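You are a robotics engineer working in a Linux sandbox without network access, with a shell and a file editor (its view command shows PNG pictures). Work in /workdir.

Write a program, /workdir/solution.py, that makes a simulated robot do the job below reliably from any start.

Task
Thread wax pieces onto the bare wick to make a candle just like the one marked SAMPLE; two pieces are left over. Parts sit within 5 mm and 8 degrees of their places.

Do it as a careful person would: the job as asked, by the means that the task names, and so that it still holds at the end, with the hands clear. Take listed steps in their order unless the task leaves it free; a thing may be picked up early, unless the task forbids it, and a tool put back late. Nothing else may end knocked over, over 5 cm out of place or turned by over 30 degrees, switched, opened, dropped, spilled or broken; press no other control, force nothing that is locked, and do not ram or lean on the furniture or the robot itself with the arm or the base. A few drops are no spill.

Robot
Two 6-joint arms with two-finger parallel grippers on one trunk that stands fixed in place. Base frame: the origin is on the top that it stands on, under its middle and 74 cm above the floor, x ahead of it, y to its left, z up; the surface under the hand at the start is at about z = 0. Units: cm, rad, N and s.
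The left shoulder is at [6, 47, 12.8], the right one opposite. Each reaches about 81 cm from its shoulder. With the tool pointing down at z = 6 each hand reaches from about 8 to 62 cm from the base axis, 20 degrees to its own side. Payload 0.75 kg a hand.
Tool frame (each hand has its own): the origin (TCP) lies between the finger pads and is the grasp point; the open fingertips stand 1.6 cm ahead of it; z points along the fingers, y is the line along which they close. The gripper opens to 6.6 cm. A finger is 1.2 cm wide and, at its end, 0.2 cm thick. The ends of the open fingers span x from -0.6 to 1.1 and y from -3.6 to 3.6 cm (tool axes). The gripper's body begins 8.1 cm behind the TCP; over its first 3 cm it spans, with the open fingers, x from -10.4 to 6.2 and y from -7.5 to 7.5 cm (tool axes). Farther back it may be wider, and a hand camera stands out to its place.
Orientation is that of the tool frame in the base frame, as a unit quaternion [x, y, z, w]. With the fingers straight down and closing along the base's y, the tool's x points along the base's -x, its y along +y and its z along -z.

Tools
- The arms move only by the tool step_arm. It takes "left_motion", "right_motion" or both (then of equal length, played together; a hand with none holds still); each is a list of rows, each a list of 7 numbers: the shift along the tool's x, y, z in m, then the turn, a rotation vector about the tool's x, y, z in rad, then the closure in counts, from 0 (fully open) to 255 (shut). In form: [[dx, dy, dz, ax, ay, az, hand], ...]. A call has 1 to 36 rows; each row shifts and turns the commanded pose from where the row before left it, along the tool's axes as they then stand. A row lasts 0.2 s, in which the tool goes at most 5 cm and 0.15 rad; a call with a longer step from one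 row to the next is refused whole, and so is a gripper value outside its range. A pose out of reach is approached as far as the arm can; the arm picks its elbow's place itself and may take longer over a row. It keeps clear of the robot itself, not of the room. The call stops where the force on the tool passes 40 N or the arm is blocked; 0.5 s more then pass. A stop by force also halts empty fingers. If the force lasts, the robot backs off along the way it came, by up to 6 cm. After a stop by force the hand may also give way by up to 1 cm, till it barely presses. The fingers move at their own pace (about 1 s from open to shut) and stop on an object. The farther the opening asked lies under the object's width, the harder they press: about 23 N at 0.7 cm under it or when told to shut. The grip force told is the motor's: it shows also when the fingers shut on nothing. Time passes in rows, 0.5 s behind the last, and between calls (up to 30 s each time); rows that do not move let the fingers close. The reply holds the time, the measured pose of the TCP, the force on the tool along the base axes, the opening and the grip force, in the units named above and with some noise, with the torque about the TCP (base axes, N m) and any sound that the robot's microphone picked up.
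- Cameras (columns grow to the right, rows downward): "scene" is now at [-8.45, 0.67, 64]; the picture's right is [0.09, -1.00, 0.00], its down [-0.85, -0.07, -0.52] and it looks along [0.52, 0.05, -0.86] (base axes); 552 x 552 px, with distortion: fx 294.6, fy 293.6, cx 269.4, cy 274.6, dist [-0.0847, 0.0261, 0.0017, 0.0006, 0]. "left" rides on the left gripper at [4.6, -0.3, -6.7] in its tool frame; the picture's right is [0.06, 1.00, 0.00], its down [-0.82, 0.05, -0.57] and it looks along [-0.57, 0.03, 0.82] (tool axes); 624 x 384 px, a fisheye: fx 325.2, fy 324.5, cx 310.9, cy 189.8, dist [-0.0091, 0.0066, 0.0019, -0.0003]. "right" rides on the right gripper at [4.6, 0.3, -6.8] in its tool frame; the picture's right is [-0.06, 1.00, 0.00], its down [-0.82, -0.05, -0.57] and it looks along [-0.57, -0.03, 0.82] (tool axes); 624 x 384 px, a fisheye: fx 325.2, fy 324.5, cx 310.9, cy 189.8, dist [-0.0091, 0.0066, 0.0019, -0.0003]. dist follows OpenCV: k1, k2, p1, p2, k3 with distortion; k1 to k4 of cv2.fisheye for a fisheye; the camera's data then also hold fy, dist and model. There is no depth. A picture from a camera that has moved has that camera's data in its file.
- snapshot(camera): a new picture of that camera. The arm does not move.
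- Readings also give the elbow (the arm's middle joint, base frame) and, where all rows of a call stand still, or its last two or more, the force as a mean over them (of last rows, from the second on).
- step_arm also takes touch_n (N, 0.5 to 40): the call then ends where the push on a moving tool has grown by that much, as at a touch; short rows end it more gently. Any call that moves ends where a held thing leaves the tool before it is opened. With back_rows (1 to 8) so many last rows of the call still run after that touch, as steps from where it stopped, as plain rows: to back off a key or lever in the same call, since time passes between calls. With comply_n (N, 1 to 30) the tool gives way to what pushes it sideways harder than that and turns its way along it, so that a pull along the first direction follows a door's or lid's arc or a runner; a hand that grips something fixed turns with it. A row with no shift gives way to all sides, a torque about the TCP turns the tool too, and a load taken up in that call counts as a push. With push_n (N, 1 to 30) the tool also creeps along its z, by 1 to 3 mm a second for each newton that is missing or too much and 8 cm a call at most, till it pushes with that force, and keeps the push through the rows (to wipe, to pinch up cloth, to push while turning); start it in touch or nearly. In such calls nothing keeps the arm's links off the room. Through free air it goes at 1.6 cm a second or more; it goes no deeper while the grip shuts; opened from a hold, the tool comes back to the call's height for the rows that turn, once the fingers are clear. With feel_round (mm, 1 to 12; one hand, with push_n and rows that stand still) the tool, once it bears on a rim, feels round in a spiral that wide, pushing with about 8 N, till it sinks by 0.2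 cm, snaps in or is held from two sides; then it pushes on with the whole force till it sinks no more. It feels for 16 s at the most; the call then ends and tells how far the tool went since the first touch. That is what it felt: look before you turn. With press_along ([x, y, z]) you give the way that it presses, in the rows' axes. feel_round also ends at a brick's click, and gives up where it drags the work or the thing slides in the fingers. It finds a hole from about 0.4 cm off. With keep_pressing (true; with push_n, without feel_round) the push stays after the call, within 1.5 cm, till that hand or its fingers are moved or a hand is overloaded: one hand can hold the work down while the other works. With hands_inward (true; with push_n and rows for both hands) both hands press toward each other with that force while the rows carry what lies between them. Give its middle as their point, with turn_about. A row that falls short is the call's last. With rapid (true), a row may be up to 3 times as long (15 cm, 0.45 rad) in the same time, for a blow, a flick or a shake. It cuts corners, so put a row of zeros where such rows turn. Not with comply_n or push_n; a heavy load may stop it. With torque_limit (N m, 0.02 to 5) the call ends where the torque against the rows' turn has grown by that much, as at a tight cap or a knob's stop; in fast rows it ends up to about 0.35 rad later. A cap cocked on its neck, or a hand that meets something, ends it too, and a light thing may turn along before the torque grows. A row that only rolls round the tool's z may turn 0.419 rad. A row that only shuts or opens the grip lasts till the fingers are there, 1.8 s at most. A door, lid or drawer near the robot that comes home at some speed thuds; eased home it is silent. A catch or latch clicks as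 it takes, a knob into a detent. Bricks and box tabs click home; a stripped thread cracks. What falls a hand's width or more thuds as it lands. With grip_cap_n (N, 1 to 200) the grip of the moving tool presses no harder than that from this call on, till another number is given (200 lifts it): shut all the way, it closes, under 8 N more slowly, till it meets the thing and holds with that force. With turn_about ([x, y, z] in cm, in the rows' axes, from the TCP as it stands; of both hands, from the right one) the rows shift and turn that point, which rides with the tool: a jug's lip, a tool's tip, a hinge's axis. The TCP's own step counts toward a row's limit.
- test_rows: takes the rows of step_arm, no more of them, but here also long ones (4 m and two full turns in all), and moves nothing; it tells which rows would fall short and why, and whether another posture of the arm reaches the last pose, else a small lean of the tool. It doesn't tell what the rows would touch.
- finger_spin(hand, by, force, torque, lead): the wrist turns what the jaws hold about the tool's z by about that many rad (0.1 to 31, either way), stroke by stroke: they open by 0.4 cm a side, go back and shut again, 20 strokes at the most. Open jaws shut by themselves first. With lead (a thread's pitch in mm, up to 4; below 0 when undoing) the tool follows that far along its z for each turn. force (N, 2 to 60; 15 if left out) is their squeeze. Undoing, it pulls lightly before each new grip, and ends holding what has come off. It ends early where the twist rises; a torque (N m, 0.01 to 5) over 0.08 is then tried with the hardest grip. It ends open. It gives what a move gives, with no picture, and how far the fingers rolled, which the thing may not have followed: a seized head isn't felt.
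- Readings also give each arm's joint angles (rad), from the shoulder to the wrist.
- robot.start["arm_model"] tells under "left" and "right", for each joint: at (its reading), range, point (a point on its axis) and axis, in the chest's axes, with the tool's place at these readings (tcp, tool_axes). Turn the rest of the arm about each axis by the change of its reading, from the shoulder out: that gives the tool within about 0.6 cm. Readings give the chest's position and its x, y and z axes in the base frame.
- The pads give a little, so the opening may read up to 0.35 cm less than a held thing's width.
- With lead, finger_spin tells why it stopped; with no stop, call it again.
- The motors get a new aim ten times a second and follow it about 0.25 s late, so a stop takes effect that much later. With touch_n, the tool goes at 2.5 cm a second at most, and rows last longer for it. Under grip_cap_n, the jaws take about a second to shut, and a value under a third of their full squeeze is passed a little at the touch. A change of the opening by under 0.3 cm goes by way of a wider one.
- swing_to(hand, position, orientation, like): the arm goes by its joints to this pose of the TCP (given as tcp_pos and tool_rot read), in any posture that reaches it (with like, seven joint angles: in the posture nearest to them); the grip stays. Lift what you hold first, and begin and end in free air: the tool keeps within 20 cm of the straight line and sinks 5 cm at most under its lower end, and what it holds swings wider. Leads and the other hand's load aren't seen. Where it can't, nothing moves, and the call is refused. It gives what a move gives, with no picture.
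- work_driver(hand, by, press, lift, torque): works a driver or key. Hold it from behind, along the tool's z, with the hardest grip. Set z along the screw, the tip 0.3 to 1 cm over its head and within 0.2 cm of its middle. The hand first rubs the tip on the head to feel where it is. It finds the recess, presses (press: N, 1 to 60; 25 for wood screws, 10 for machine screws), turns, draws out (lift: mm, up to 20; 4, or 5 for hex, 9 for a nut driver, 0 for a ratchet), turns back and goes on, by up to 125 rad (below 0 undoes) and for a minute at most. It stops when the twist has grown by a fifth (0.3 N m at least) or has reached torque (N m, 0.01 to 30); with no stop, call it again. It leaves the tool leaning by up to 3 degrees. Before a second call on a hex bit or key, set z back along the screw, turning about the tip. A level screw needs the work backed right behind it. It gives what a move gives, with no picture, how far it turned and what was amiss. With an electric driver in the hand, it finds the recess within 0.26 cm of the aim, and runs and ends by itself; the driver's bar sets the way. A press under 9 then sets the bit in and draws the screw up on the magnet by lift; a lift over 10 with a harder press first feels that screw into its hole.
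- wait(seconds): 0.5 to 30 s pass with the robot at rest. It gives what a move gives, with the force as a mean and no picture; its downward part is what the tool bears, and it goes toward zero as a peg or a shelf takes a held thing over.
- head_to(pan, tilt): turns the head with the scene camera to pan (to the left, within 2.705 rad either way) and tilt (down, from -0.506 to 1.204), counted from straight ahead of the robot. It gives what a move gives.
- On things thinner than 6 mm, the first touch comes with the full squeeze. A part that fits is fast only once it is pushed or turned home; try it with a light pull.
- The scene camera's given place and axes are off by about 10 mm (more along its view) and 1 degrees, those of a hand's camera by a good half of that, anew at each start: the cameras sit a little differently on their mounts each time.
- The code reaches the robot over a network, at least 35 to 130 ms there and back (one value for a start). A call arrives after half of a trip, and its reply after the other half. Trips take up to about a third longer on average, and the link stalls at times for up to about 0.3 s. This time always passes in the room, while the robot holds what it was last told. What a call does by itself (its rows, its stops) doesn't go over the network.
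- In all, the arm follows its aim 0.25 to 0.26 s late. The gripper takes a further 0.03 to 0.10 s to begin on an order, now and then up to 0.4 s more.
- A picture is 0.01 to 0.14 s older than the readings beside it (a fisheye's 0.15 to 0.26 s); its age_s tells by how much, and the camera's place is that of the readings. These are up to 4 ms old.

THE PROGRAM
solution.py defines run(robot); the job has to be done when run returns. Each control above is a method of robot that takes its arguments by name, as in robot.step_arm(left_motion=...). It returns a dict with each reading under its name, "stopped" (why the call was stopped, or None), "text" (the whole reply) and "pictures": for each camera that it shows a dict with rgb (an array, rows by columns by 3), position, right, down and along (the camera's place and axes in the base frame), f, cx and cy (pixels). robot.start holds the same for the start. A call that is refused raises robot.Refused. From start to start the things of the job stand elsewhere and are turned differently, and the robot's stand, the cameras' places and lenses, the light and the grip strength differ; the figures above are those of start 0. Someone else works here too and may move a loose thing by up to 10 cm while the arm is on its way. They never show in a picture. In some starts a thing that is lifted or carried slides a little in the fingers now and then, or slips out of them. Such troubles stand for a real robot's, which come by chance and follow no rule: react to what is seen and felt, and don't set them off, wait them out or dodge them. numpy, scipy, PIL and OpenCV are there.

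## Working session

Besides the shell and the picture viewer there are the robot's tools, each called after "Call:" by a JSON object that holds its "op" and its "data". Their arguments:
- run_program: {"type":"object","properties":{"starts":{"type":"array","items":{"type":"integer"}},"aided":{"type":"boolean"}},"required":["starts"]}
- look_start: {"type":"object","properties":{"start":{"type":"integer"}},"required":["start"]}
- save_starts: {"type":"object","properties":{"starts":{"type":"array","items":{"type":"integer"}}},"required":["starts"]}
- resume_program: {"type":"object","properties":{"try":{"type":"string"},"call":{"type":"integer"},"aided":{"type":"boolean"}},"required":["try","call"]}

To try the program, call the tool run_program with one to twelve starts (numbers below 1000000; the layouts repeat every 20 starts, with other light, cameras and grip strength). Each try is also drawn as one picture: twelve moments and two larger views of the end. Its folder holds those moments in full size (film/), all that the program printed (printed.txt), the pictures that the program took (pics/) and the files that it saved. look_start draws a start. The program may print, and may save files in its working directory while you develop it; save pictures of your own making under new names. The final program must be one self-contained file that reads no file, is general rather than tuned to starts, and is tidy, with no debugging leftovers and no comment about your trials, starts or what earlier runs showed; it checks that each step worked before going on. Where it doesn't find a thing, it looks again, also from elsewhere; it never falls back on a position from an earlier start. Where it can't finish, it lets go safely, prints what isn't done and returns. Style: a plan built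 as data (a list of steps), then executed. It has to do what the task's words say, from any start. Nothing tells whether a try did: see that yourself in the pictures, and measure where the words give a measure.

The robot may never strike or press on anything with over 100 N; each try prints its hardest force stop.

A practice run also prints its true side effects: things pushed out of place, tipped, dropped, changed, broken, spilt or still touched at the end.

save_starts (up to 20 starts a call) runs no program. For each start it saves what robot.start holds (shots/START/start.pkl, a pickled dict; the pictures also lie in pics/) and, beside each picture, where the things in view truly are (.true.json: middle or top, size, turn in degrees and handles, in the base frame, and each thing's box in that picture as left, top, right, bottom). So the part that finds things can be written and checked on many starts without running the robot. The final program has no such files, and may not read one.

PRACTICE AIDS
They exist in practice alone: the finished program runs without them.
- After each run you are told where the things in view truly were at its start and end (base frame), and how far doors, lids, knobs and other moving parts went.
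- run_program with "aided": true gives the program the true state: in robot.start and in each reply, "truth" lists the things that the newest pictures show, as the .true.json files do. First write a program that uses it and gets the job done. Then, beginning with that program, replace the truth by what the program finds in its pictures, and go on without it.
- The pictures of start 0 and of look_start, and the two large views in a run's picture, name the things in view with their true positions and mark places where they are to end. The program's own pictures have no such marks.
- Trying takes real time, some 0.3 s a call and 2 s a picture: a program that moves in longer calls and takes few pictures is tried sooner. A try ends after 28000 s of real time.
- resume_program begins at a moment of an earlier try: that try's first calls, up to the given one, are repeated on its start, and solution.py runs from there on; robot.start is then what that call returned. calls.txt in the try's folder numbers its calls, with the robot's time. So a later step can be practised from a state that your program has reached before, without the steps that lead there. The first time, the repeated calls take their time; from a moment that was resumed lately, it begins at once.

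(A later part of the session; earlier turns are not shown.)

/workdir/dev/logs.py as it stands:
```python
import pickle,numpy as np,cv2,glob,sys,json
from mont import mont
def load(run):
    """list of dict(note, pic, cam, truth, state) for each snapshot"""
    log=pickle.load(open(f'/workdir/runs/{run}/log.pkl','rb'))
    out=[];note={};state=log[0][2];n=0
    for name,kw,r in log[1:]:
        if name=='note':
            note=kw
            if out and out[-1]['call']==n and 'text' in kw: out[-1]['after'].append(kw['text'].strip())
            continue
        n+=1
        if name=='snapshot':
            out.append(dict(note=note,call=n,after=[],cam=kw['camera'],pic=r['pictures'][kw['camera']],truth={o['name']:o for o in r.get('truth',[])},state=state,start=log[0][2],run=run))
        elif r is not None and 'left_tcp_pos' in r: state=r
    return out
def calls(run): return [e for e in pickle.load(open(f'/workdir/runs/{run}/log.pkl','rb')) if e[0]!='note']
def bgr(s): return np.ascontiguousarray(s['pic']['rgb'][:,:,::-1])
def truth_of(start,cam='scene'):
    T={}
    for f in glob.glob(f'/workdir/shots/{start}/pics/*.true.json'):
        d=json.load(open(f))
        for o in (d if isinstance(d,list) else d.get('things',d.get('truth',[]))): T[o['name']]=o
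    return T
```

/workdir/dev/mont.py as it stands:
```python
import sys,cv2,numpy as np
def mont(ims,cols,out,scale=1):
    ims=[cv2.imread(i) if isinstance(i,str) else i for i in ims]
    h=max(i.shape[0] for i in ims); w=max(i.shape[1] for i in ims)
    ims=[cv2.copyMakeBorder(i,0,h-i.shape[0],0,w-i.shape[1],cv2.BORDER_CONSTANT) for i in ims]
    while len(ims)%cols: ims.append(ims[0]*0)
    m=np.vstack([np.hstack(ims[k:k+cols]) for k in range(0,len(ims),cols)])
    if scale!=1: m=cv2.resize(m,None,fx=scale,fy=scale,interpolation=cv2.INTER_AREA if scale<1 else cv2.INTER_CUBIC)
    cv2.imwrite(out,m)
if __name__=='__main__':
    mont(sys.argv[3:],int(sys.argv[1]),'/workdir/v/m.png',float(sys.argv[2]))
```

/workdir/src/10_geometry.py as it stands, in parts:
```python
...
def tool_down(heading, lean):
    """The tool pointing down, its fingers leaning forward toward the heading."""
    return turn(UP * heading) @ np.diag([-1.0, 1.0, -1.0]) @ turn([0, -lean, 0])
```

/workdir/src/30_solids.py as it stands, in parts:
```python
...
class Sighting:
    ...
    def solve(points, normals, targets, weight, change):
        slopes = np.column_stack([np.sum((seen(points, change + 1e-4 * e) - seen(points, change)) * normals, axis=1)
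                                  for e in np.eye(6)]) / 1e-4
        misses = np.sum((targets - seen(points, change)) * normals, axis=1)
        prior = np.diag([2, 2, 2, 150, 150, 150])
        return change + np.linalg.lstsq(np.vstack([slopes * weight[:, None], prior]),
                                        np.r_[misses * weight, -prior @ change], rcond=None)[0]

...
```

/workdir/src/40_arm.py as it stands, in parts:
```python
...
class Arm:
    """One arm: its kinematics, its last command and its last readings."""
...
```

Call:
{"op": "run_program", "data": {"starts": [0,1], "aided": true}}

```text
start 0: the program ran to its end; ended at 76 s after 45 calls; force stops 0; side effects: stack blue disc is still touched; picture: runs/008_start0/film.png
truly, at the start (base frame, cm): wick dish middle [29.4, 5.2, 8.9], turned -70.0 degrees; blue wax disc middle [10.4, 2.3, 0.8], turned 93.0 degrees; white wax bead middle [29.8, 32.2, 2.0], turned -168.0 degrees; pink wax disc middle [43.9, 35.1, 0.8], turned -52.0 degrees; yellow wax bead middle [35.3, -34.9, 1.1], turned 77.0 degrees; green wax disc middle [11.4, 28.7, 0.8], turned 158.0 degrees; purple wax bead middle [26.2, -34.1, 1.1], turned -161.0 degrees; orange wax disc middle [31.3, -9.1, 1.7], turned 10.0 degrees; red wax cone middle [23.6, 42.1, 1.1], turned 152.0 degrees; white wax disc middle [30.5, 19.0, 1.7], turned -96.0 degrees; wax board middle [24.8, 26.1, 0.5], turned -96.0 degrees; colour board middle [26.5, -16.0, 0.5], turned -90.0 degrees; sample candle middle [48.0, -8.0, 8.9], turned -72.0 degrees; green wax bead middle [20.1, -22.4, 2.0], turned -90.0 degrees
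truly, at the end (base frame, cm): wick dish middle [29.4, 5.2, 8.9], turned -70.0 degrees; blue wax disc middle [29.5, 5.0, 20.0], turned 169.0 degrees; white wax bead middle [29.8, 32.2, 2.0], turned -168.0 degrees; pink wax disc middle [43.9, 35.1, 0.8], turned -52.0 degrees; yellow wax bead middle [35.3, -34.9, 1.1], turned 77.0 degrees; green wax disc middle [11.4, 28.7, 0.8], turned 158.0 degrees; purple wax bead middle [26.2, -34.1, 1.1], turned -161.0 degrees; orange wax disc middle [31.3, -9.1, 1.7], turned 10.0 degrees; red wax cone middle [23.6, 42.1, 1.1], turned 152.0 degrees; white wax disc middle [30.5, 19.0, 1.7], turned -96.0 degrees; sample candle middle [48.0, -8.0, 8.9], turned -72.0 degrees; colour board middle [26.5, -16.0, 0.5], turned -90.0 degrees; wax board middle [24.8, 26.1, 0.5], turned -96.0 degrees; green wax bead middle [20.1, -22.4, 2.0], turned -90.0 degrees
Traceback (most recent call last):
  File "solution.py", line 1327, in run
    _run(Recorder(robot))
    ~~~~^^^^^^^^^^^^^^^^^
  File "solution.py", line 1285, in run
    o = w.align(piece, a * f + b * s)
  File "solution.py", line 1243, in align
    hand.come_down_to(pos + 1.2 * UP, rot, 0, 1)
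    ~~~~~~~~~~~~~~~~~^^^^^^^^^^^^^^^^^^^^^^^^^^^
  File "solution.py", line 799, in come_down_to
    raise Trouble(f"the {self.side} arm does not reach that far")
<run_path>.Trouble: the left arm does not reach that far

start 1: the program ran to its end; ended at 170 s after 127 calls; force stops 0; side effects: stack white bead is still touched; picture: runs/008_start1/film.png
truly, at the start (base frame, cm): wick dish middle [27.5, -7.7, 8.9], turned -2.0 degrees; blue wax disc middle [27.5, -23.7, 1.7], turned 66.0 degrees; white wax bead middle [8.0, -4.3, 1.1], turned 2.0 degrees; pink wax disc middle [39.5, 10.1, 0.8], turned 177.0 degrees; yellow wax bead middle [3.0, -18.0, 1.1], turned 78.0 degrees; green wax disc middle [23.7, 36.6, 0.8], turned 163.0 degrees; purple wax bead middle [15.1, -20.3, 2.0], turned 154.0 degrees; orange wax disc middle [40.3, -36.0, 0.8], turned 55.0 degrees; red wax cone middle [18.2, 21.5, 2.0], turned -165.0 degrees; white wax disc middle [28.5, 9.6, 1.7], turned -87.0 degrees; sample candle middle [43.0, -13.4, 8.9], turned -118.0 degrees; wax board middle [21.8, 15.7, 0.5], turned -87.0 degrees; colour board middle [21.5, -26.0, 0.5], turned -90.0 degrees; green wax bead middle [15.1, -32.4, 2.0], turned -90.0 degrees
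truly, at the end (base frame, cm): wick dish middle [27.6, -7.6, 9.0], turned -2.0 degrees; blue wax disc middle [27.5, -23.7, 1.7], turned 66.0 degrees; white wax bead middle [27.8, -7.7, 17.9], turned -67.0 degrees; pink wax disc middle [39.5, 10.1, 0.8], turned 177.0 degrees; yellow wax bead middle [3.0, -18.0, 1.1], turned 78.0 degrees; green wax disc middle [23.7, 36.6, 0.8], turned 163.0 degrees; purple wax bead middle [15.1, -20.3, 2.0], turned 154.0 degrees; orange wax disc middle [40.3, -36.0, 0.8], turned 55.0 degrees; red wax cone middle [18.2, 21.5, 2.0], turned -165.0 degrees; sample candle middle [43.0, -13.4, 8.9], turned -118.0 degrees; white wax disc middle [28.5, 9.6, 1.7], turned -87.0 degrees; colour board middle [21.5, -26.0, 0.5], turned -90.0 degrees; wax board middle [21.8, 15.7, 0.5], turned -87.0 degrees; green wax bead middle [15.1, -32.4, 2.0], turned -90.0 degrees
^^^^^^^^^^^^^
  File "solution.py", line 1295, in run
    w.thread(piece); w.let_go(piece)
    ~~~~~~~~^^^^^^^
  File "solution.py", line 1262, in thread
    hand.slide(-max(depth + offset.gap, 0) * UP, 1.0)
    ~~~~~~~~~~^^^^^^^^^^^^^^^^^^^^^^^^^^^^^^^^^^^^^^^
  File "solution.py", line 790, in slide
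    self.go_straight(self.aim_pos + shift, self.aim_rot, step)
    ~~~~~~~~~~~~~~~~^^^^^^^^^^^^^^^^^^^^^^^^^^^^^^^^^^^^^^^^^^
  File "solution.py", line 785, in go_straight
    raise Trouble(f"the {self.side} arm does not reach that far")
<run_path>.Trouble: the right arm does not reach that far
```

```bash
cd /workdir && for r in 0 1; do grep -A200 '== aim' runs/008_start$r/notes.txt | grep -v 'come down\|dish' | cut -c1-175; done
```

```text
  27 == aim 0.35 0
  28   held 0.88 0.92 1.00 [0.73 0.02 1.07] [-0.43 -0.01 -0.9 ] 5.32
  29   measure 0.67 0.63 1.00 wick 0.76 0.70 rough [-0.12  0.12  2.68] aside [-0.21 -0.14] gap 2.85 tilt -0.90 -1.44 -0.00 tip [29.33  5.69 17.96]
  32   held 0.89 0.93 1.00 [0.71 0.01 1.09] [-0.43 -0.01 -0.9 ] 5.32
  33   measure 0.45 0.60 1.00 wick 0.75 0.70 rough [ 0.05 -0.14  0.82] aside [ 0.11 -0.44] gap 0.98 tilt -1.65 -0.32 -0.69 tip [29.41  5.66 17.73]
  35   held 0.88 0.92 1.00 [0.71 0.01 1.1 ] [-0.43 -0.01 -0.9 ] 5.32
  36   measure 0.48 0.60 1.00 wick 0.74 0.69 rough [ 0.04 -0.17  0.68] aside [ 0.18 -0.35] gap 0.74 tilt -2.04 0.11 -0.69 tip [29.38  5.62 17.84]
  37   force [0.4, -5.0, 8.9] behind [-0.06 -0.37  0.98]
  38   held 0.65 0.91 1.00 [ 0.83 -0.04  0.76] [-0.62  0.02 -0.78] 5.27
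  39   measure 0.61 0.61 1.00 wick 0.75 0.67 rough [ 0.08 -0.43  0.02] aside [ 0.14 -0.47] gap 0.02 tilt -12.14 0.70 -0.23 tip [29.34  5.81 18.09]
  40   force [1.4, -4.4, 8.1] behind [-0.   -0.43  1.12]
  41   held 0.41 0.76 1.00 [1.13 0.01 0.45] [-0.91 -0.01 -0.42] 5.31
  42   measure 0.60 0.66 1.00 wick 0.77 0.66 rough [ 0.19 -0.2  -0.44] aside [ 0.23 -0.38] gap -0.34 tilt -32.33 -2.68 -0.46 tip [29.03  6.34 18.19]
  43 == aim 0 0.35
  44   held 0.53 0.71 1.00 [0.79 0.02 0.82] [-0.94 -0.01 -0.34] 5.29
  45   measure 0.60 0.63 1.00 wick 0.74 0.71 rough [-0.06  0.54  1.74] aside [-0.16  0.33] gap 1.89 tilt -35.93 -3.23 0.00 tip [29.3   5.83 17.63]
  45 Traceback (most recent call last):
  File "solution.py", line 1327, in run
    _run(Recorder(robot))
    ~~~~^^^^^^^^^^^^^^^^^
  File "solution.py", line 1285, in run
    o = w.align(piece, a * f + b * s)
  File "solution.py", line 1243, in align
    hand.come_down_to(pos + 1.2 * UP, rot, 0, 1)
    ~~~~~~~~~~~~~~~~~^^^^^^^^^^^^^^^^^^^^^^^^^^^
  File "solution.py", line 799, in come_down_to
    raise Trouble(f"the {self.side} arm does not reach that far")
<run_path>.Trouble: the left arm does not reach that far

  23 == aim 0.35 0
  24   held 0.84 0.98 1.00 [ 0.13 -0.01  1.14] [-0.56  0.01 -0.83] 4.23
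  25   measure 0.36 0.69 1.00 wick 0.67 0.74 rough [-0.21 -0.72  3.14] aside [-0.05 -0.65] gap 3.14 tilt 0.97 1.46 0.23 tip [27.71 -7.46 17.76]
  28   held 0.90 0.98 1.00 [ 0.13 -0.01  1.15] [-0.56  0.01 -0.83] 4.23
  29   measure 0.46 0.80 1.00 wick 0.68 0.66 rough [0.24 0.77 0.02] aside [0.46 0.43] gap -0.26 tilt -0.91 -0.65 0.23 tip [27.58 -7.65 18.73]
  32   held 0.83 0.98 1.00 [ 0.13 -0.01  1.15] [-0.57  0.02 -0.82] 4.23
  33   measure 0.42 0.73 1.00 wick 0.66 0.65 rough [ 0.4  -0.5   1.66] aside [0.22 0.15] gap 2.09 tilt 0.89 -0.64 0.46 tip [27.63 -7.56 17.29]
  37   held 0.89 0.98 1.00 [ 0.13 -0.01  1.14] [-0.56  0.02 -0.83] 4.23
  38   measure 0.33 0.71 1.00 wick 0.73 0.66 rough [-0.01  0.17  0.42] aside [0.17 0.18] gap 0.36 tilt 1.07 -1.29 0.69 tip [27.62 -7.53 17.53]
  39   force [-0.7, -0.1, 3.7] behind [-0.09  0.13  0.27]
  40   held 0.90 0.98 1.00 [ 0.13 -0.01  1.15] [-0.56  0.02 -0.83] 4.23
  41   measure 0.43 0.73 1.00 wick 0.70 0.67 rough [-0.23  0.04 -0.64] aside [0.   0.06] gap -0.71 tilt 1.42 -0.84 0.92 tip [27.83 -7.35 17.73]
  42   force [-0.3, 0.0, 3.8] behind [-0.15  0.04  0.23]
  43   held 0.88 0.97 1.00 [ 0.13 -0.01  1.14] [-0.56  0.02 -0.83] 4.23
  44   measure 0.47 0.74 1.00 wick 0.69 0.72 rough [-0.11 -0.18 -1.46] aside [0.02 0.09] gap -1.33 tilt 1.40 -0.93 1.15 tip [27.77 -7.47 17.62]
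  45 == aim 0 0.35
  46   held 0.89 0.98 1.00 [ 0.13 -0.01  1.14] [-0.56  0.02 -0.83] 4.23
  47   measure 0.55 0.70 1.00 wick 0.72 0.71 rough [ 0.01 -0.28  0.63] aside [ 0.05 -0.11] gap 0.72 tilt 2.34 -1.42 0.46 tip [27.62 -7.5  17.48]
  51   held 0.85 0.98 1.00 [ 0.13 -0.01  1.14] [-0.56  0.01 -0.83] 4.23
  52   measure 0.34 0.70 1.00 wick 0.72 0.71 rough [-0.39  0.08  0.5 ] aside [-0.19  0.23] gap 0.53 tilt 2.26 -1.58 0.92 tip [27.6  -7.55 17.54]
  53   force [1.2, 0.7, 3.4] behind [-0.06 -0.06  0.21]
  54   held 0.85 0.98 1.00 [ 0.13 -0.01  1.14] [-0.56  0.01 -0.83] 4.23
  55   measure 0.49 0.72 1.00 wick 0.70 0.73 rough [-0.38 -0.05 -0.57] aside [-0.12  0.07] gap -0.59 tilt 1.41 -1.64 1.15 tip [27.63 -7.47 17.69]
  56   force [1.2, 1.1, 3.5] behind [-0.05 -0.03  0.25]
  57   held 0.82 0.98 1.00 [ 0.13 -0.01  1.14] [-0.56  0.02 -0.83] 4.23
  58   measure 0.47 0.74 1.00 wick 0.72 0.76 rough [-0.21 -0.1  -1.26] aside [-0.08  0.16] gap -1.13 tilt 1.52 -1.36 1.15 tip [27.58 -7.54 17.55]
  59 == aim 0 0.60
  60   held 0.88 0.98 1.00 [ 0.13 -0.01  1.14] [-0.56  0.02 -0.83] 4.22
  61   measure 0.40 0.70 1.00 wick 0.71 0.72 rough [-0.55 -0.28  0.75] aside [-0.18 -0.23] gap 0.65 tilt 3.17 -1.49 1.15 tip [27.6  -7.43 17.83]
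  66   held 0.84 0.97 1.00 [ 0.13 -0.01  1.15] [-0.56  0.02 -0.83] 4.22
  67   measure 0.43 0.71 1.00 wick 0.71 0.72 rough [-0.6   0.13  0.81] aside [-0.4   0.45] gap 0.95 tilt 2.35 -1.54 1.15 tip [27.61 -7.59 17.59]
  69   held 0.89 0.98 1.00 [ 0.13 -0.01  1.15] [-0.56  0.02 -0.83] 4.22
  70   measure 0.44 0.70 1.00 wick 0.71 0.74 rough [-0.76  0.02  0.64] aside [-0.4  0.2] gap 0.63 tilt 2.20 -1.03 1.37 tip [27.61 -7.57 17.7 ]
  71   force [-0.3, 1.6, 3.7] behind [ 0.06 -0.06  0.18]
  72   held 0.88 0.98 1.00 [ 0.13 -0.01  1.14] [-0.56  0.02 -0.83] 4.22
  73   measure 0.52 0.70 1.00 wick 0.70 0.74 rough [-0.45 -0.19 -0.63] aside [-0.16  0.04] gap -0.59 tilt 1.43 -1.61 1.37 tip [27.59 -7.51 17.72]
  74   force [1.1, 1.8, 2.2] behind [ 0.06 -0.07  0.21]
  75   held 0.88 0.98 1.00 [ 0.13 -0.01  1.14] [-0.56  0.02 -0.83] 4.22
  76   measure 0.49 0.74 1.00 wick 0.70 0.74 rough [-0.35 -0.26 -1.23] aside [-0.15  0.05] gap -1.09 tilt 1.72 -1.43 1.37 tip [27.59 -7.51 17.54]
  77 == aim -0.60 0
  78   held 0.88 0.98 1.00 [ 0.13 -0.01  1.14] [-0.56  0.02 -0.83] 4.22
  79   measure 0.40 0.71 1.00 wick 0.70 0.74 rough [-0.61 -0.29  0.7 ] aside [-0.26 -0.21] gap 0.63 tilt 2.98 -0.77 1.15 tip [27.63 -7.49 17.79]
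  83   held 0.86 0.98 1.00 [ 0.13 -0.01  1.14] [-0.56  0.02 -0.83] 4.22
  84   measure 0.44 0.72 1.00 wick 0.71 0.65 rough [-0.25 -0.71  0.84] aside [-0.14 -0.51] gap 0.93 tilt 1.11 -1.40 0.69 tip [27.61 -7.49 17.61]
  86   held 0.86 0.98 1.00 [ 0.13 -0.01  1.14] [-0.56  0.02 -0.83] 4.22
  87   measure 0.46 0.73 1.00 wick 0.70 0.69 rough [-0.34 -0.76  0.68] aside [-0.21 -0.59] gap 0.74 tilt 1.07 -0.73 0.69 tip [27.61 -7.52 17.54]
  88   force [1.0, 1.9, 10.6] behind [0.03 0.35 1.24]
  89   held 0.85 0.98 1.00 [ 0.13 -0.01  1.14] [-0.56  0.01 -0.83] 4.22
  90   measure 0.44 0.72 1.00 wick 0.69 0.67 rough [-0.51 -0.55  0.46] aside [-0.18 -0.62] gap 0.30 tilt 0.26 -1.29 0.92 tip [27.79 -7.09 17.77]
  91   force [-1.4, 1.0, 15.1] behind [0.06 0.46 1.9 ]
  92   held 0.88 0.98 1.00 [ 0.13 -0.01  1.15] [-0.56  0.01 -0.83] 4.22
  93   measure 0.43 0.79 1.00 wick 0.67 0.69 rough [-0.41  0.05 -0.59] aside [-0.11 -0.45] gap -1.01 tilt -3.46 -1.71 0.23 tip [27.77 -7.11 19.02]
  94 == aim 1.00 0
  95   held 0.86 0.98 1.00 [ 0.13 -0.01  1.14] [-0.56  0.03 -0.83] 4.22
  96   measure 0.48 0.76 1.00 wick 0.71 0.72 rough [ 0.05 -1.72  0.06] aside [-0.14 -0.9 ] gap 0.61 tilt 2.08 -0.44 0.92 tip [27.6  -7.44 17.67]
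 101   held 0.85 0.97 1.00 [ 0.13 -0.01  1.14] [-0.56  0.02 -0.83] 4.22
 102   measure 0.47 0.69 1.00 wick 0.73 0.68 rough [0.24 0.68 0.61] aside [0.47 0.93] gap 0.67 tilt 1.65 -0.94 1.15 tip [27.71 -7.58 17.6 ]
 103   force [-0.4, 1.6, 12.2] behind [0.01 0.36 1.15]
 104   held 0.90 0.97 1.00 [ 0.13 -0.01  1.14] [-0.57  0.02 -0.82] 4.23
 105   measure 0.60 0.76 1.00 wick 0.65 0.66 rough [ 0.31  1.81 -0.28] aside [0.64 1.22] gap -0.78 tilt -1.82 -1.33 0.23 tip [27.72 -7.44 18.9 ]
 106   force [-1.0, 0.3, 13.1] behind [0.04 0.33 1.52]
 107   held 0.78 0.96 0.25 [0.14 0.   1.02] [-0.72  0.01 -0.69] 4.24
 108   measure 0.49 0.74 1.00 wick 0.72 0.63 rough [ 0.97  0.34 -0.11] aside [0.69 1.29] gap 0.60 tilt 9.73 -2.64 0.92 tip [27.57 -7.76 17.27]
 110   held 0.82 0.97 0.22 [ 0.12 -0.01  1.06] [-0.72  0.01 -0.69] 4.24
 111   measure 0.43 0.67 1.00 wick 0.73 0.66 rough [0.03 0.35 1.27] aside [0.34 0.35] gap 1.15 tilt 13.64 -1.08 0.92 tip [27.71 -7.58 17.55]
 114   held 0.77 0.97 0.49 [ 0.11 -0.01  1.06] [-0.72  0.03 -0.7 ] 4.24
 115   measure 0.42 0.76 1.00 wick 0.74 0.73 rough [-0.04 -0.11  0.6 ] aside [ 0.22 -0.05] gap 0.54 tilt 0.51 -0.74 0.92 tip [27.56 -7.52 17.77]
 117   held 0.43 0.91 0.00 [ 0.01 -0.05  0.64] [-0.56  0.01 -0.83] 4.24
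 118   measure 0.29 0.81 1.00 wick 0.74 0.69 rough [0.09 0.27 0.62] aside [0.35 0.36] gap 0.57 tilt -8.15 -2.71 0.92 tip [27.37 -7.85 18.23]
 120   held 0.78 0.97 0.39 [0.14 0.   1.03] [-0.72  0.01 -0.69] 4.24
 121   measure 0.40 0.74 1.00 wick 0.74 0.66 rough [-0.38 -0.62  0.5 ] aside [-0.2  -0.43] gap 0.56 tilt 11.01 -0.41 0.92 tip [27.61 -7.51 17.83]
 123   held 0.74 0.96 0.48 [ 0.11 -0.    1.07] [-0.72  0.03 -0.7 ] 4.24
 124   measure 0.47 0.77 1.00 wick 0.75 0.71 rough [-0.11 -0.24  0.64] aside [ 0.14 -0.1 ] gap 0.63 tilt 1.66 -1.27 0.92 tip [27.62 -7.44 17.87]
 126   held 0.76 0.96 0.48 [ 0.11 -0.    1.06] [-0.72  0.02 -0.7 ] 4.24
 127   measure 0.57 0.78 1.00 wick 0.70 0.71 rough [ 0.03 -0.37 -0.76] aside [ 0.11 -0.1 ] gap -0.61 tilt 0.57 -2.94 0.92 tip [27.61 -7.44 17.64]
 127 Traceback (most recent call last):
  File "solution.py", line 1327, in run
    _run(Recorder(robot))
    ~~~~^^^^^^^^^^^^^^^^^
  File "solution.py", line 1295, in run
    w.thread(piece); w.let_go(piece)
    ~~~~~~~~^^^^^^^
  File "solution.py", line 1262, in thread
    hand.slide(-max(depth + offset.gap, 0) * UP, 1.0)
    ~~~~~~~~~~^^^^^^^^^^^^^^^^^^^^^^^^^^^^^^^^^^^^^^^
  File "solution.py", line 790, in slide
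    self.go_straight(self.aim_pos + shift, self.aim_rot, step)
    ~~~~~~~~~~~~~~~~^^^^^^^^^^^^^^^^^^^^^^^^^^^^^^^^^^^^^^^^^^
  File "solution.py", line 785, in go_straight
    raise Trouble(f"the {self.side} arm does not reach that far")
<run_path>.Trouble: the right arm does not reach that far
```

```bash
cd /workdir/dev && python3 - <<'E'
from logs import *
ims=[]
for r,cs in ((1,(25,29,33,38,44,93,105,127)),(0,(29,33,36,39))):
    L={s['call']:s for s in load(f'008_start{r}')}
    for c in cs:
        im=bgr(L[c]);ims.append(cv2.resize(im[140:300,225:385],None,fx=2.5,fy=2.5,interpolation=cv2.INTER_CUBIC))
mont(ims,4,'/workdir/v/m.png')
from lib import *
class R: start=L[29]['start']
a=Arm(R,'left')
for d in (40,50,60):
    print(d,[(l,[None if (q:=a.solve(a.shoulder*[1,1,0]+[d,0,z],tool_down(0,np.radians(l)))) is None else round(q[4],2) for z in (3,10,20)]) for l in (25,35,45)])
E
```

```text
40 [(25, [np.float64(0.38), np.float64(0.62), np.float64(0.96)]), (35, [None, np.float64(0.37), np.float64(0.73)]), (45, [None, None, np.float64(0.48)])]
50 [(25, [np.float64(0.53), np.float64(0.73), np.float64(1.04)]), (35, [np.float64(0.25), np.float64(0.46), np.float64(0.77)]), (45, [None, np.float64(0.18), np.float64(0.5)])]
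60 [(25, [np.float64(0.76), np.float64(0.94), np.float64(1.27)]), (35, [np.float64(0.46), np.float64(0.64), np.float64(0.94)]), (45, [np.float64(0.17), np.float64(0.34), np.float64(0.63)])]
```

View /workdir/v/m.png

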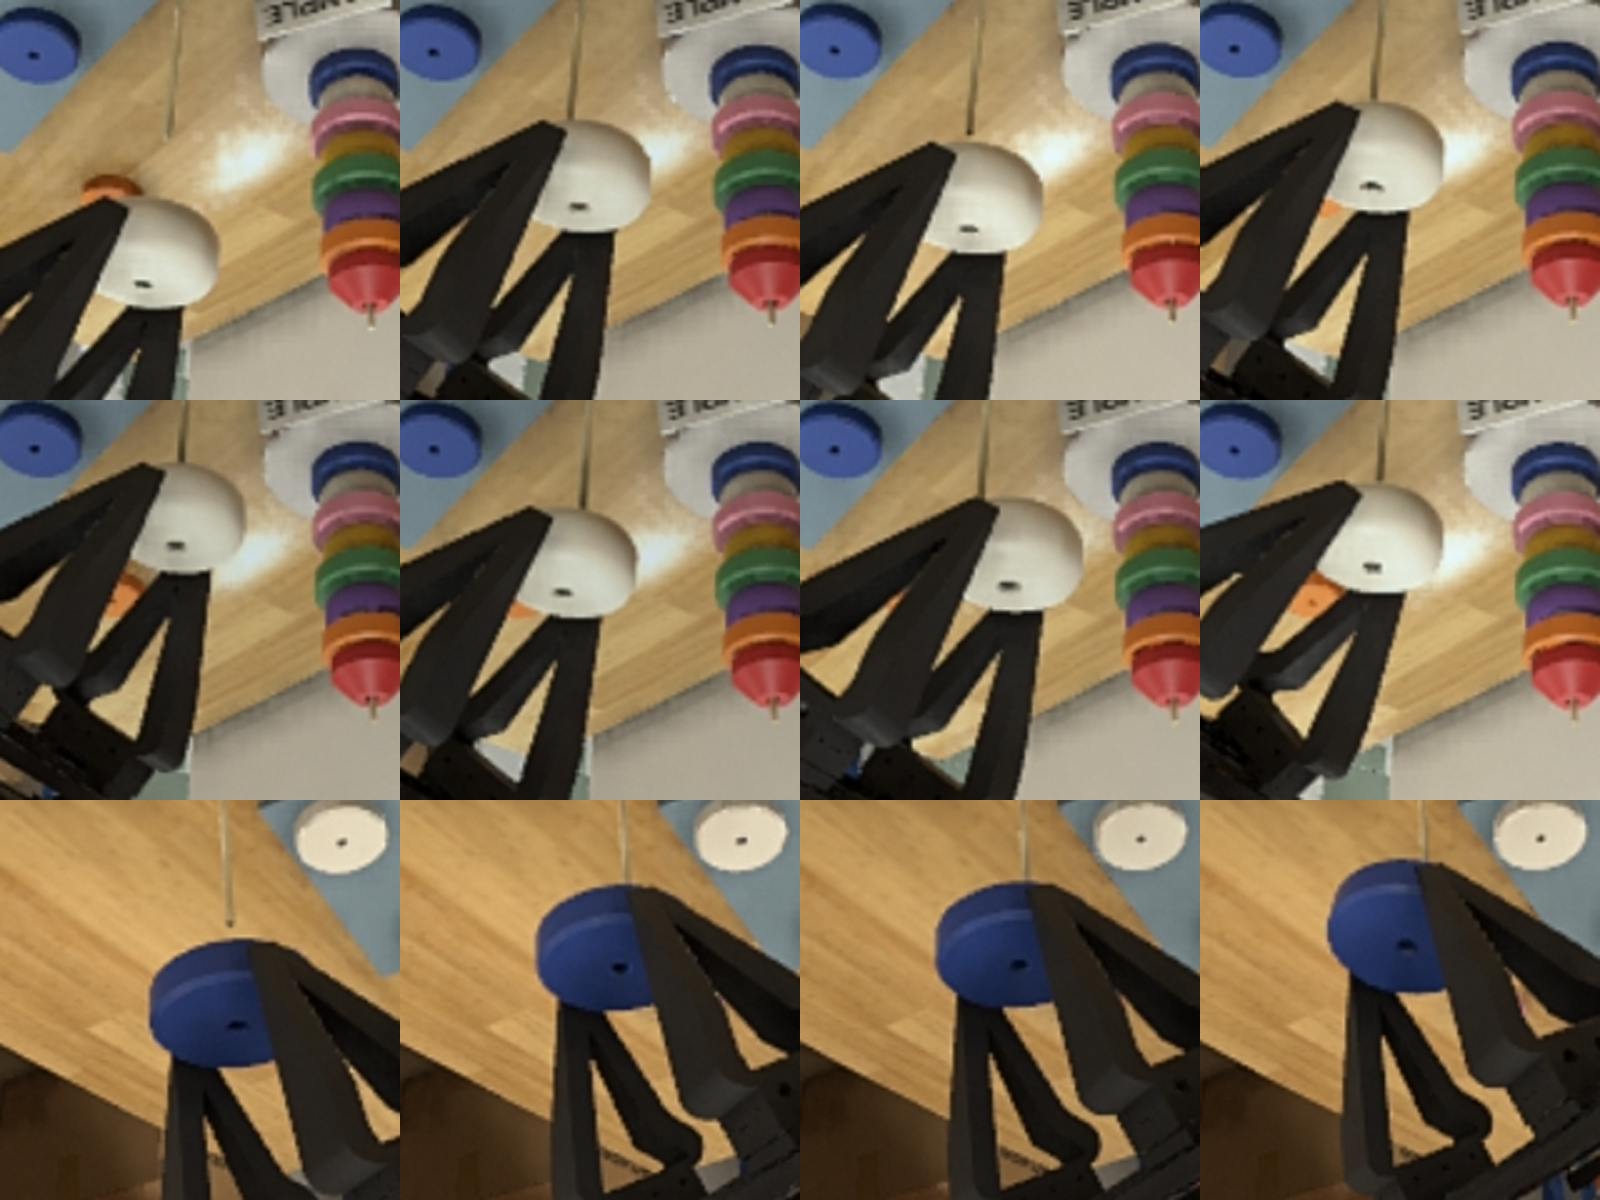

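```bash
cd /workdir; wc -l src/* dev/*; cat src/10_geometry.py src/20_camera.py
```

```text
    52 src/10_geometry.py
   122 src/20_camera.py
   256 src/30_solids.py
   216 src/35_candle.py
   211 src/40_arm.py
   417 src/50_job.py
    45 dev/base0.py
     4 dev/build.sh
    15 dev/cam0.py
    39 dev/col.py
    31 dev/e1.py
    57 dev/e2.py
    14 dev/e3.py
    21 dev/e4.py
    18 dev/fits.pkl
    26 dev/kin0.py
    35 dev/lib.py
    24 dev/logs.py
    11 dev/mont.py
    38 dev/rec.py
     5 dev/show.py
    20 dev/t1.py
    15 dev/t10.py
    28 dev/t11.py
    13 dev/t12.py
    13 dev/t13.py
    12 dev/t14.py
    29 dev/t15.py
    17 dev/t16.py
    29 dev/t2.py
    29 dev/t3.py
    28 dev/t4.py
    21 dev/t5.py
    29 dev/t6.py
    13 dev/t7.py
    17 dev/t8.py
    27 dev/t9.py
  1997 total
from dataclasses import dataclass, field, replace
from itertools import permutations

import cv2
import numpy as np
from scipy import ndimage

UP = np.array([0.0, 0.0, 1.0])


def unit(v):
    return v / np.linalg.norm(v, axis=-1, keepdims=True)


def turn(rotvec):
    """The rotation matrix of a rotation vector."""
    return cv2.Rodrigues(np.asarray(rotvec, float))[0]


def rotvec_of(matrix):
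    """The rotation vector of a rotation matrix."""
    skew = np.array([matrix[2, 1] - matrix[1, 2], matrix[0, 2] - matrix[2, 0], matrix[1, 0] - matrix[0, 1]]) / 2
    if np.trace(matrix) > 2.99:
        return skew
    return cv2.Rodrigues(matrix)[0].ravel()


def turn_between(a, b):
    """The shortest rotation that takes direction a to direction b."""
    axis = np.cross(a, b)
    size = np.linalg.norm(axis)
    return turn(axis / max(size, 1e-12) * np.arctan2(size, a @ b))


def degrees_between(a, b):
    return float(np.degrees(np.arccos(np.clip(unit(a) @ unit(b), -1, 1))))


def orthonormal(columns):
    u, _, vt = np.linalg.svd(np.array(columns, float).T)
    return u @ vt


def frame_along(axis):
    """A rotation whose z is the given axis."""
    x = unit(np.cross(np.eye(3)[np.argmin(np.abs(axis))], axis))
    return np.column_stack([x, np.cross(axis, x), axis])


def tool_down(heading, lean):
    """The tool pointing down, its fingers leaning forward toward the heading."""
    return turn(UP * heading) @ np.diag([-1.0, 1.0, -1.0]) @ turn([0, -lean, 0])


# ------------------------------------------------------------------ pictures

# For each colour, in log-chroma round white: the track it takes from gleam to shade,
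# how far it strays from that, and the least brightness at which it can be told.
COLOURS = {
    "white": ([(0.0, 0.0), (0.06, -0.07), (0.13, -0.16)], 0.08, 52),
    "red": ([(0.85, 0.02), (1.4, -0.05), (1.1, -0.45)], 0.24, 26),
    "pink": ([(0.37, 0.15), (0.52, 0.12), (0.53, -0.15)], 0.15, 40),
    "purple": ([(0.17, 0.37), (0.28, 0.6), (0.38, 0.3)], 0.17, 26),
    "blue": ([(-0.35, 0.7), (-0.12, 0.45), (0.02, 0.32)], 0.16, 22),
    "green": ([(-0.27, -0.22), (-0.45, -0.38), (-0.15, -0.66)], 0.19, 22),
    "yellow": ([(0.1, -0.68), (0.2, -1.05), (0.33, -1.45)], 0.13, 55),
    "orange": ([(0.52, -0.5), (0.53, -0.78), (0.72, -1.15)], 0.14, 60),
    "board": ([(-0.2, 0.17), (-0.16, 0.12), (-0.11, 0.06)], 0.08, 45),
}
WOOD_CHROMA = np.array([0.2, -0.38])
CLIPPED = 245    # a channel over this may truly be brighter, so it tells no tint


def soft(x):
    """A ramp from 0 at x = -1 to 1 at x = 1."""
    return np.clip(0.5 + 0.5 * x, 0, 1)


def log_chroma(rgb):
    logs = np.log(rgb + 5.0)
    return np.stack([logs[..., 0] - logs[..., 1], logs[..., 2] - logs[..., 1]], axis=-1)


class Picture:
    """A picture with its lens, and its colours freed of the camera's cast."""

    def __init__(self, data, cast=None):
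        self.rgb = data["rgb"].astype(np.float32)
        self.pos = np.array(data["position"], float)
        self.rot = orthonormal([data["right"], data["down"], data["along"]])
        self.focal = np.array([data["f"], data.get("fy", data["f"])])
        self.centre = np.array([data["cx"], data["cy"]])
        self.dist = np.r_[data.get("dist", []), np.zeros(5)]
        self.fisheye = data.get("model") == "fisheye"
        smooth = cv2.GaussianBlur(self.rgb, (0, 0), 0.8)
        self.cast = self.table_cast(smooth) if cast is None else cast
        self.chroma = log_chroma(smooth) - np.float32(self.cast)
        red, blue = self.chroma[..., 0], self.chroma[..., 1]
        red[(smooth[..., 0] > CLIPPED) & (red < 0)] = 0
        blue[(smooth[..., 1] > CLIPPED) & (blue > 0)] = 0
        self.light = smooth.max(axis=2)
        self.root = np.sqrt(self.rgb + 4)
        self.known = {}

    def table_cast(self, smooth):
        """The chroma of white, judged from the wooden top that fills most of the view."""
        grid = np.mgrid[2:56:0.7, -40:40:0.7, 0:1].reshape(3, -1).T
        local = self.to_camera(grid)
        at = self.pixel(local[local[:, 2] > 0.4 * np.linalg.norm(local, axis=1)])
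        colours = self.sample(smooth, at[self.shows(at)])
        chroma = log_chroma(colours[colours.max(axis=1) > 90])
        warm = chroma[chroma[:, 0] - chroma[:, 1] > 0.35]
        return np.median(warm, axis=0) - WOOD_CHROMA if len(warm) > 20 else np.array([0.08, -0.1])

    def to_camera(self, points):
        return (np.asarray(points) - self.pos) @ self.rot

    def to_base(self, points):
        return np.asarray(points) @ self.rot.T + self.pos

    def pixel(self, points):
        """Where points, given in the camera's frame, show in the picture."""
        k = self.dist
        if self.fisheye:
            off = np.hypot(points[..., 0], points[..., 1]) + 1e-12
            angle = np.arctan2(off, points[..., 2])
            bent = angle * np.polyval([k[3], k[2], k[1], k[0], 1], angle ** 2)
            return points[..., :2] * (bent / off)[..., None] * self.focal + self.centre
        x, y = points[..., 0] / points[..., 2], points[..., 1] / points[..., 2]
        r2 = x * x + y * y
        gain = np.polyval([k[4], k[1], k[0], 1], r2)
        return np.stack([x * gain + 2 * k[2] * x * y + k[3] * (r2 + 2 * x * x),
                         y * gain + k[2] * (r2 + 2 * y * y) + 2 * k[3] * x * y], axis=-1) * self.focal + self.centre

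    def ray(self, pixel):
        """The direction, in the camera's frame, that a pixel looks along."""
        flat = (np.asarray(pixel, float) - self.centre) / self.focal
        for _ in range(10):
            depth = np.ones(flat.shape[:-1] + (1,))
            if self.fisheye:
                angle = np.linalg.norm(flat, axis=-1, keepdims=True) + 1e-9
                depth = angle / np.tan(angle)
            ray = unit(np.concatenate([flat, depth], axis=-1))
            flat = flat + (pixel - self.pixel(ray)) / self.focal
        return ray

    def on_level(self, pixel, height):
        """The point of the base frame at that height which a pixel shows."""
        ray = self.ray(pixel) @ self.rot.T
        return self.pos + ray * (height - self.pos[2]) / ray[..., 2:]

    def shows(self, pixel, margin=1):
        rows, columns = self.rgb.shape[:2]
        x, y = pixel[..., 0], pixel[..., 1]
        return (x >= margin) & (y >= margin) & (x <= columns - 1 - margin) & (y <= rows - 1 - margin)

    @staticmethod
    def sample(image, pixel):
        """The image between its pixels."""
        if image.ndim == 3:
            return np.stack([Picture.sample(image[..., k], pixel) for k in range(image.shape[2])], axis=-1)
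        return ndimage.map_coordinates(image, [pixel[..., 1], pixel[..., 0]], order=1, mode="nearest")

    def likeness(self, *colours):
        """For each pixel, from 0 to 1, how much it is of one of these colours."""
        for colour in set(colours) - set(self.known):
            track, stray, least = COLOURS[colour]
            off = np.inf
            for start, end in zip(np.float32(track), np.float32(track[1:])):
                way, rest = end - start, self.chroma - start
                part = np.clip(rest @ way / (way @ way), 0, 1)
                off = np.minimum(off, np.hypot(rest[..., 0] - part * way[0], rest[..., 1] - part * way[1]))
            self.known[colour] = soft((stray - off) / (0.4 * stray)) * soft((self.light - least) / (0.25 * least))
        return np.max([self.known[colour] for colour in colours], axis=0)
```

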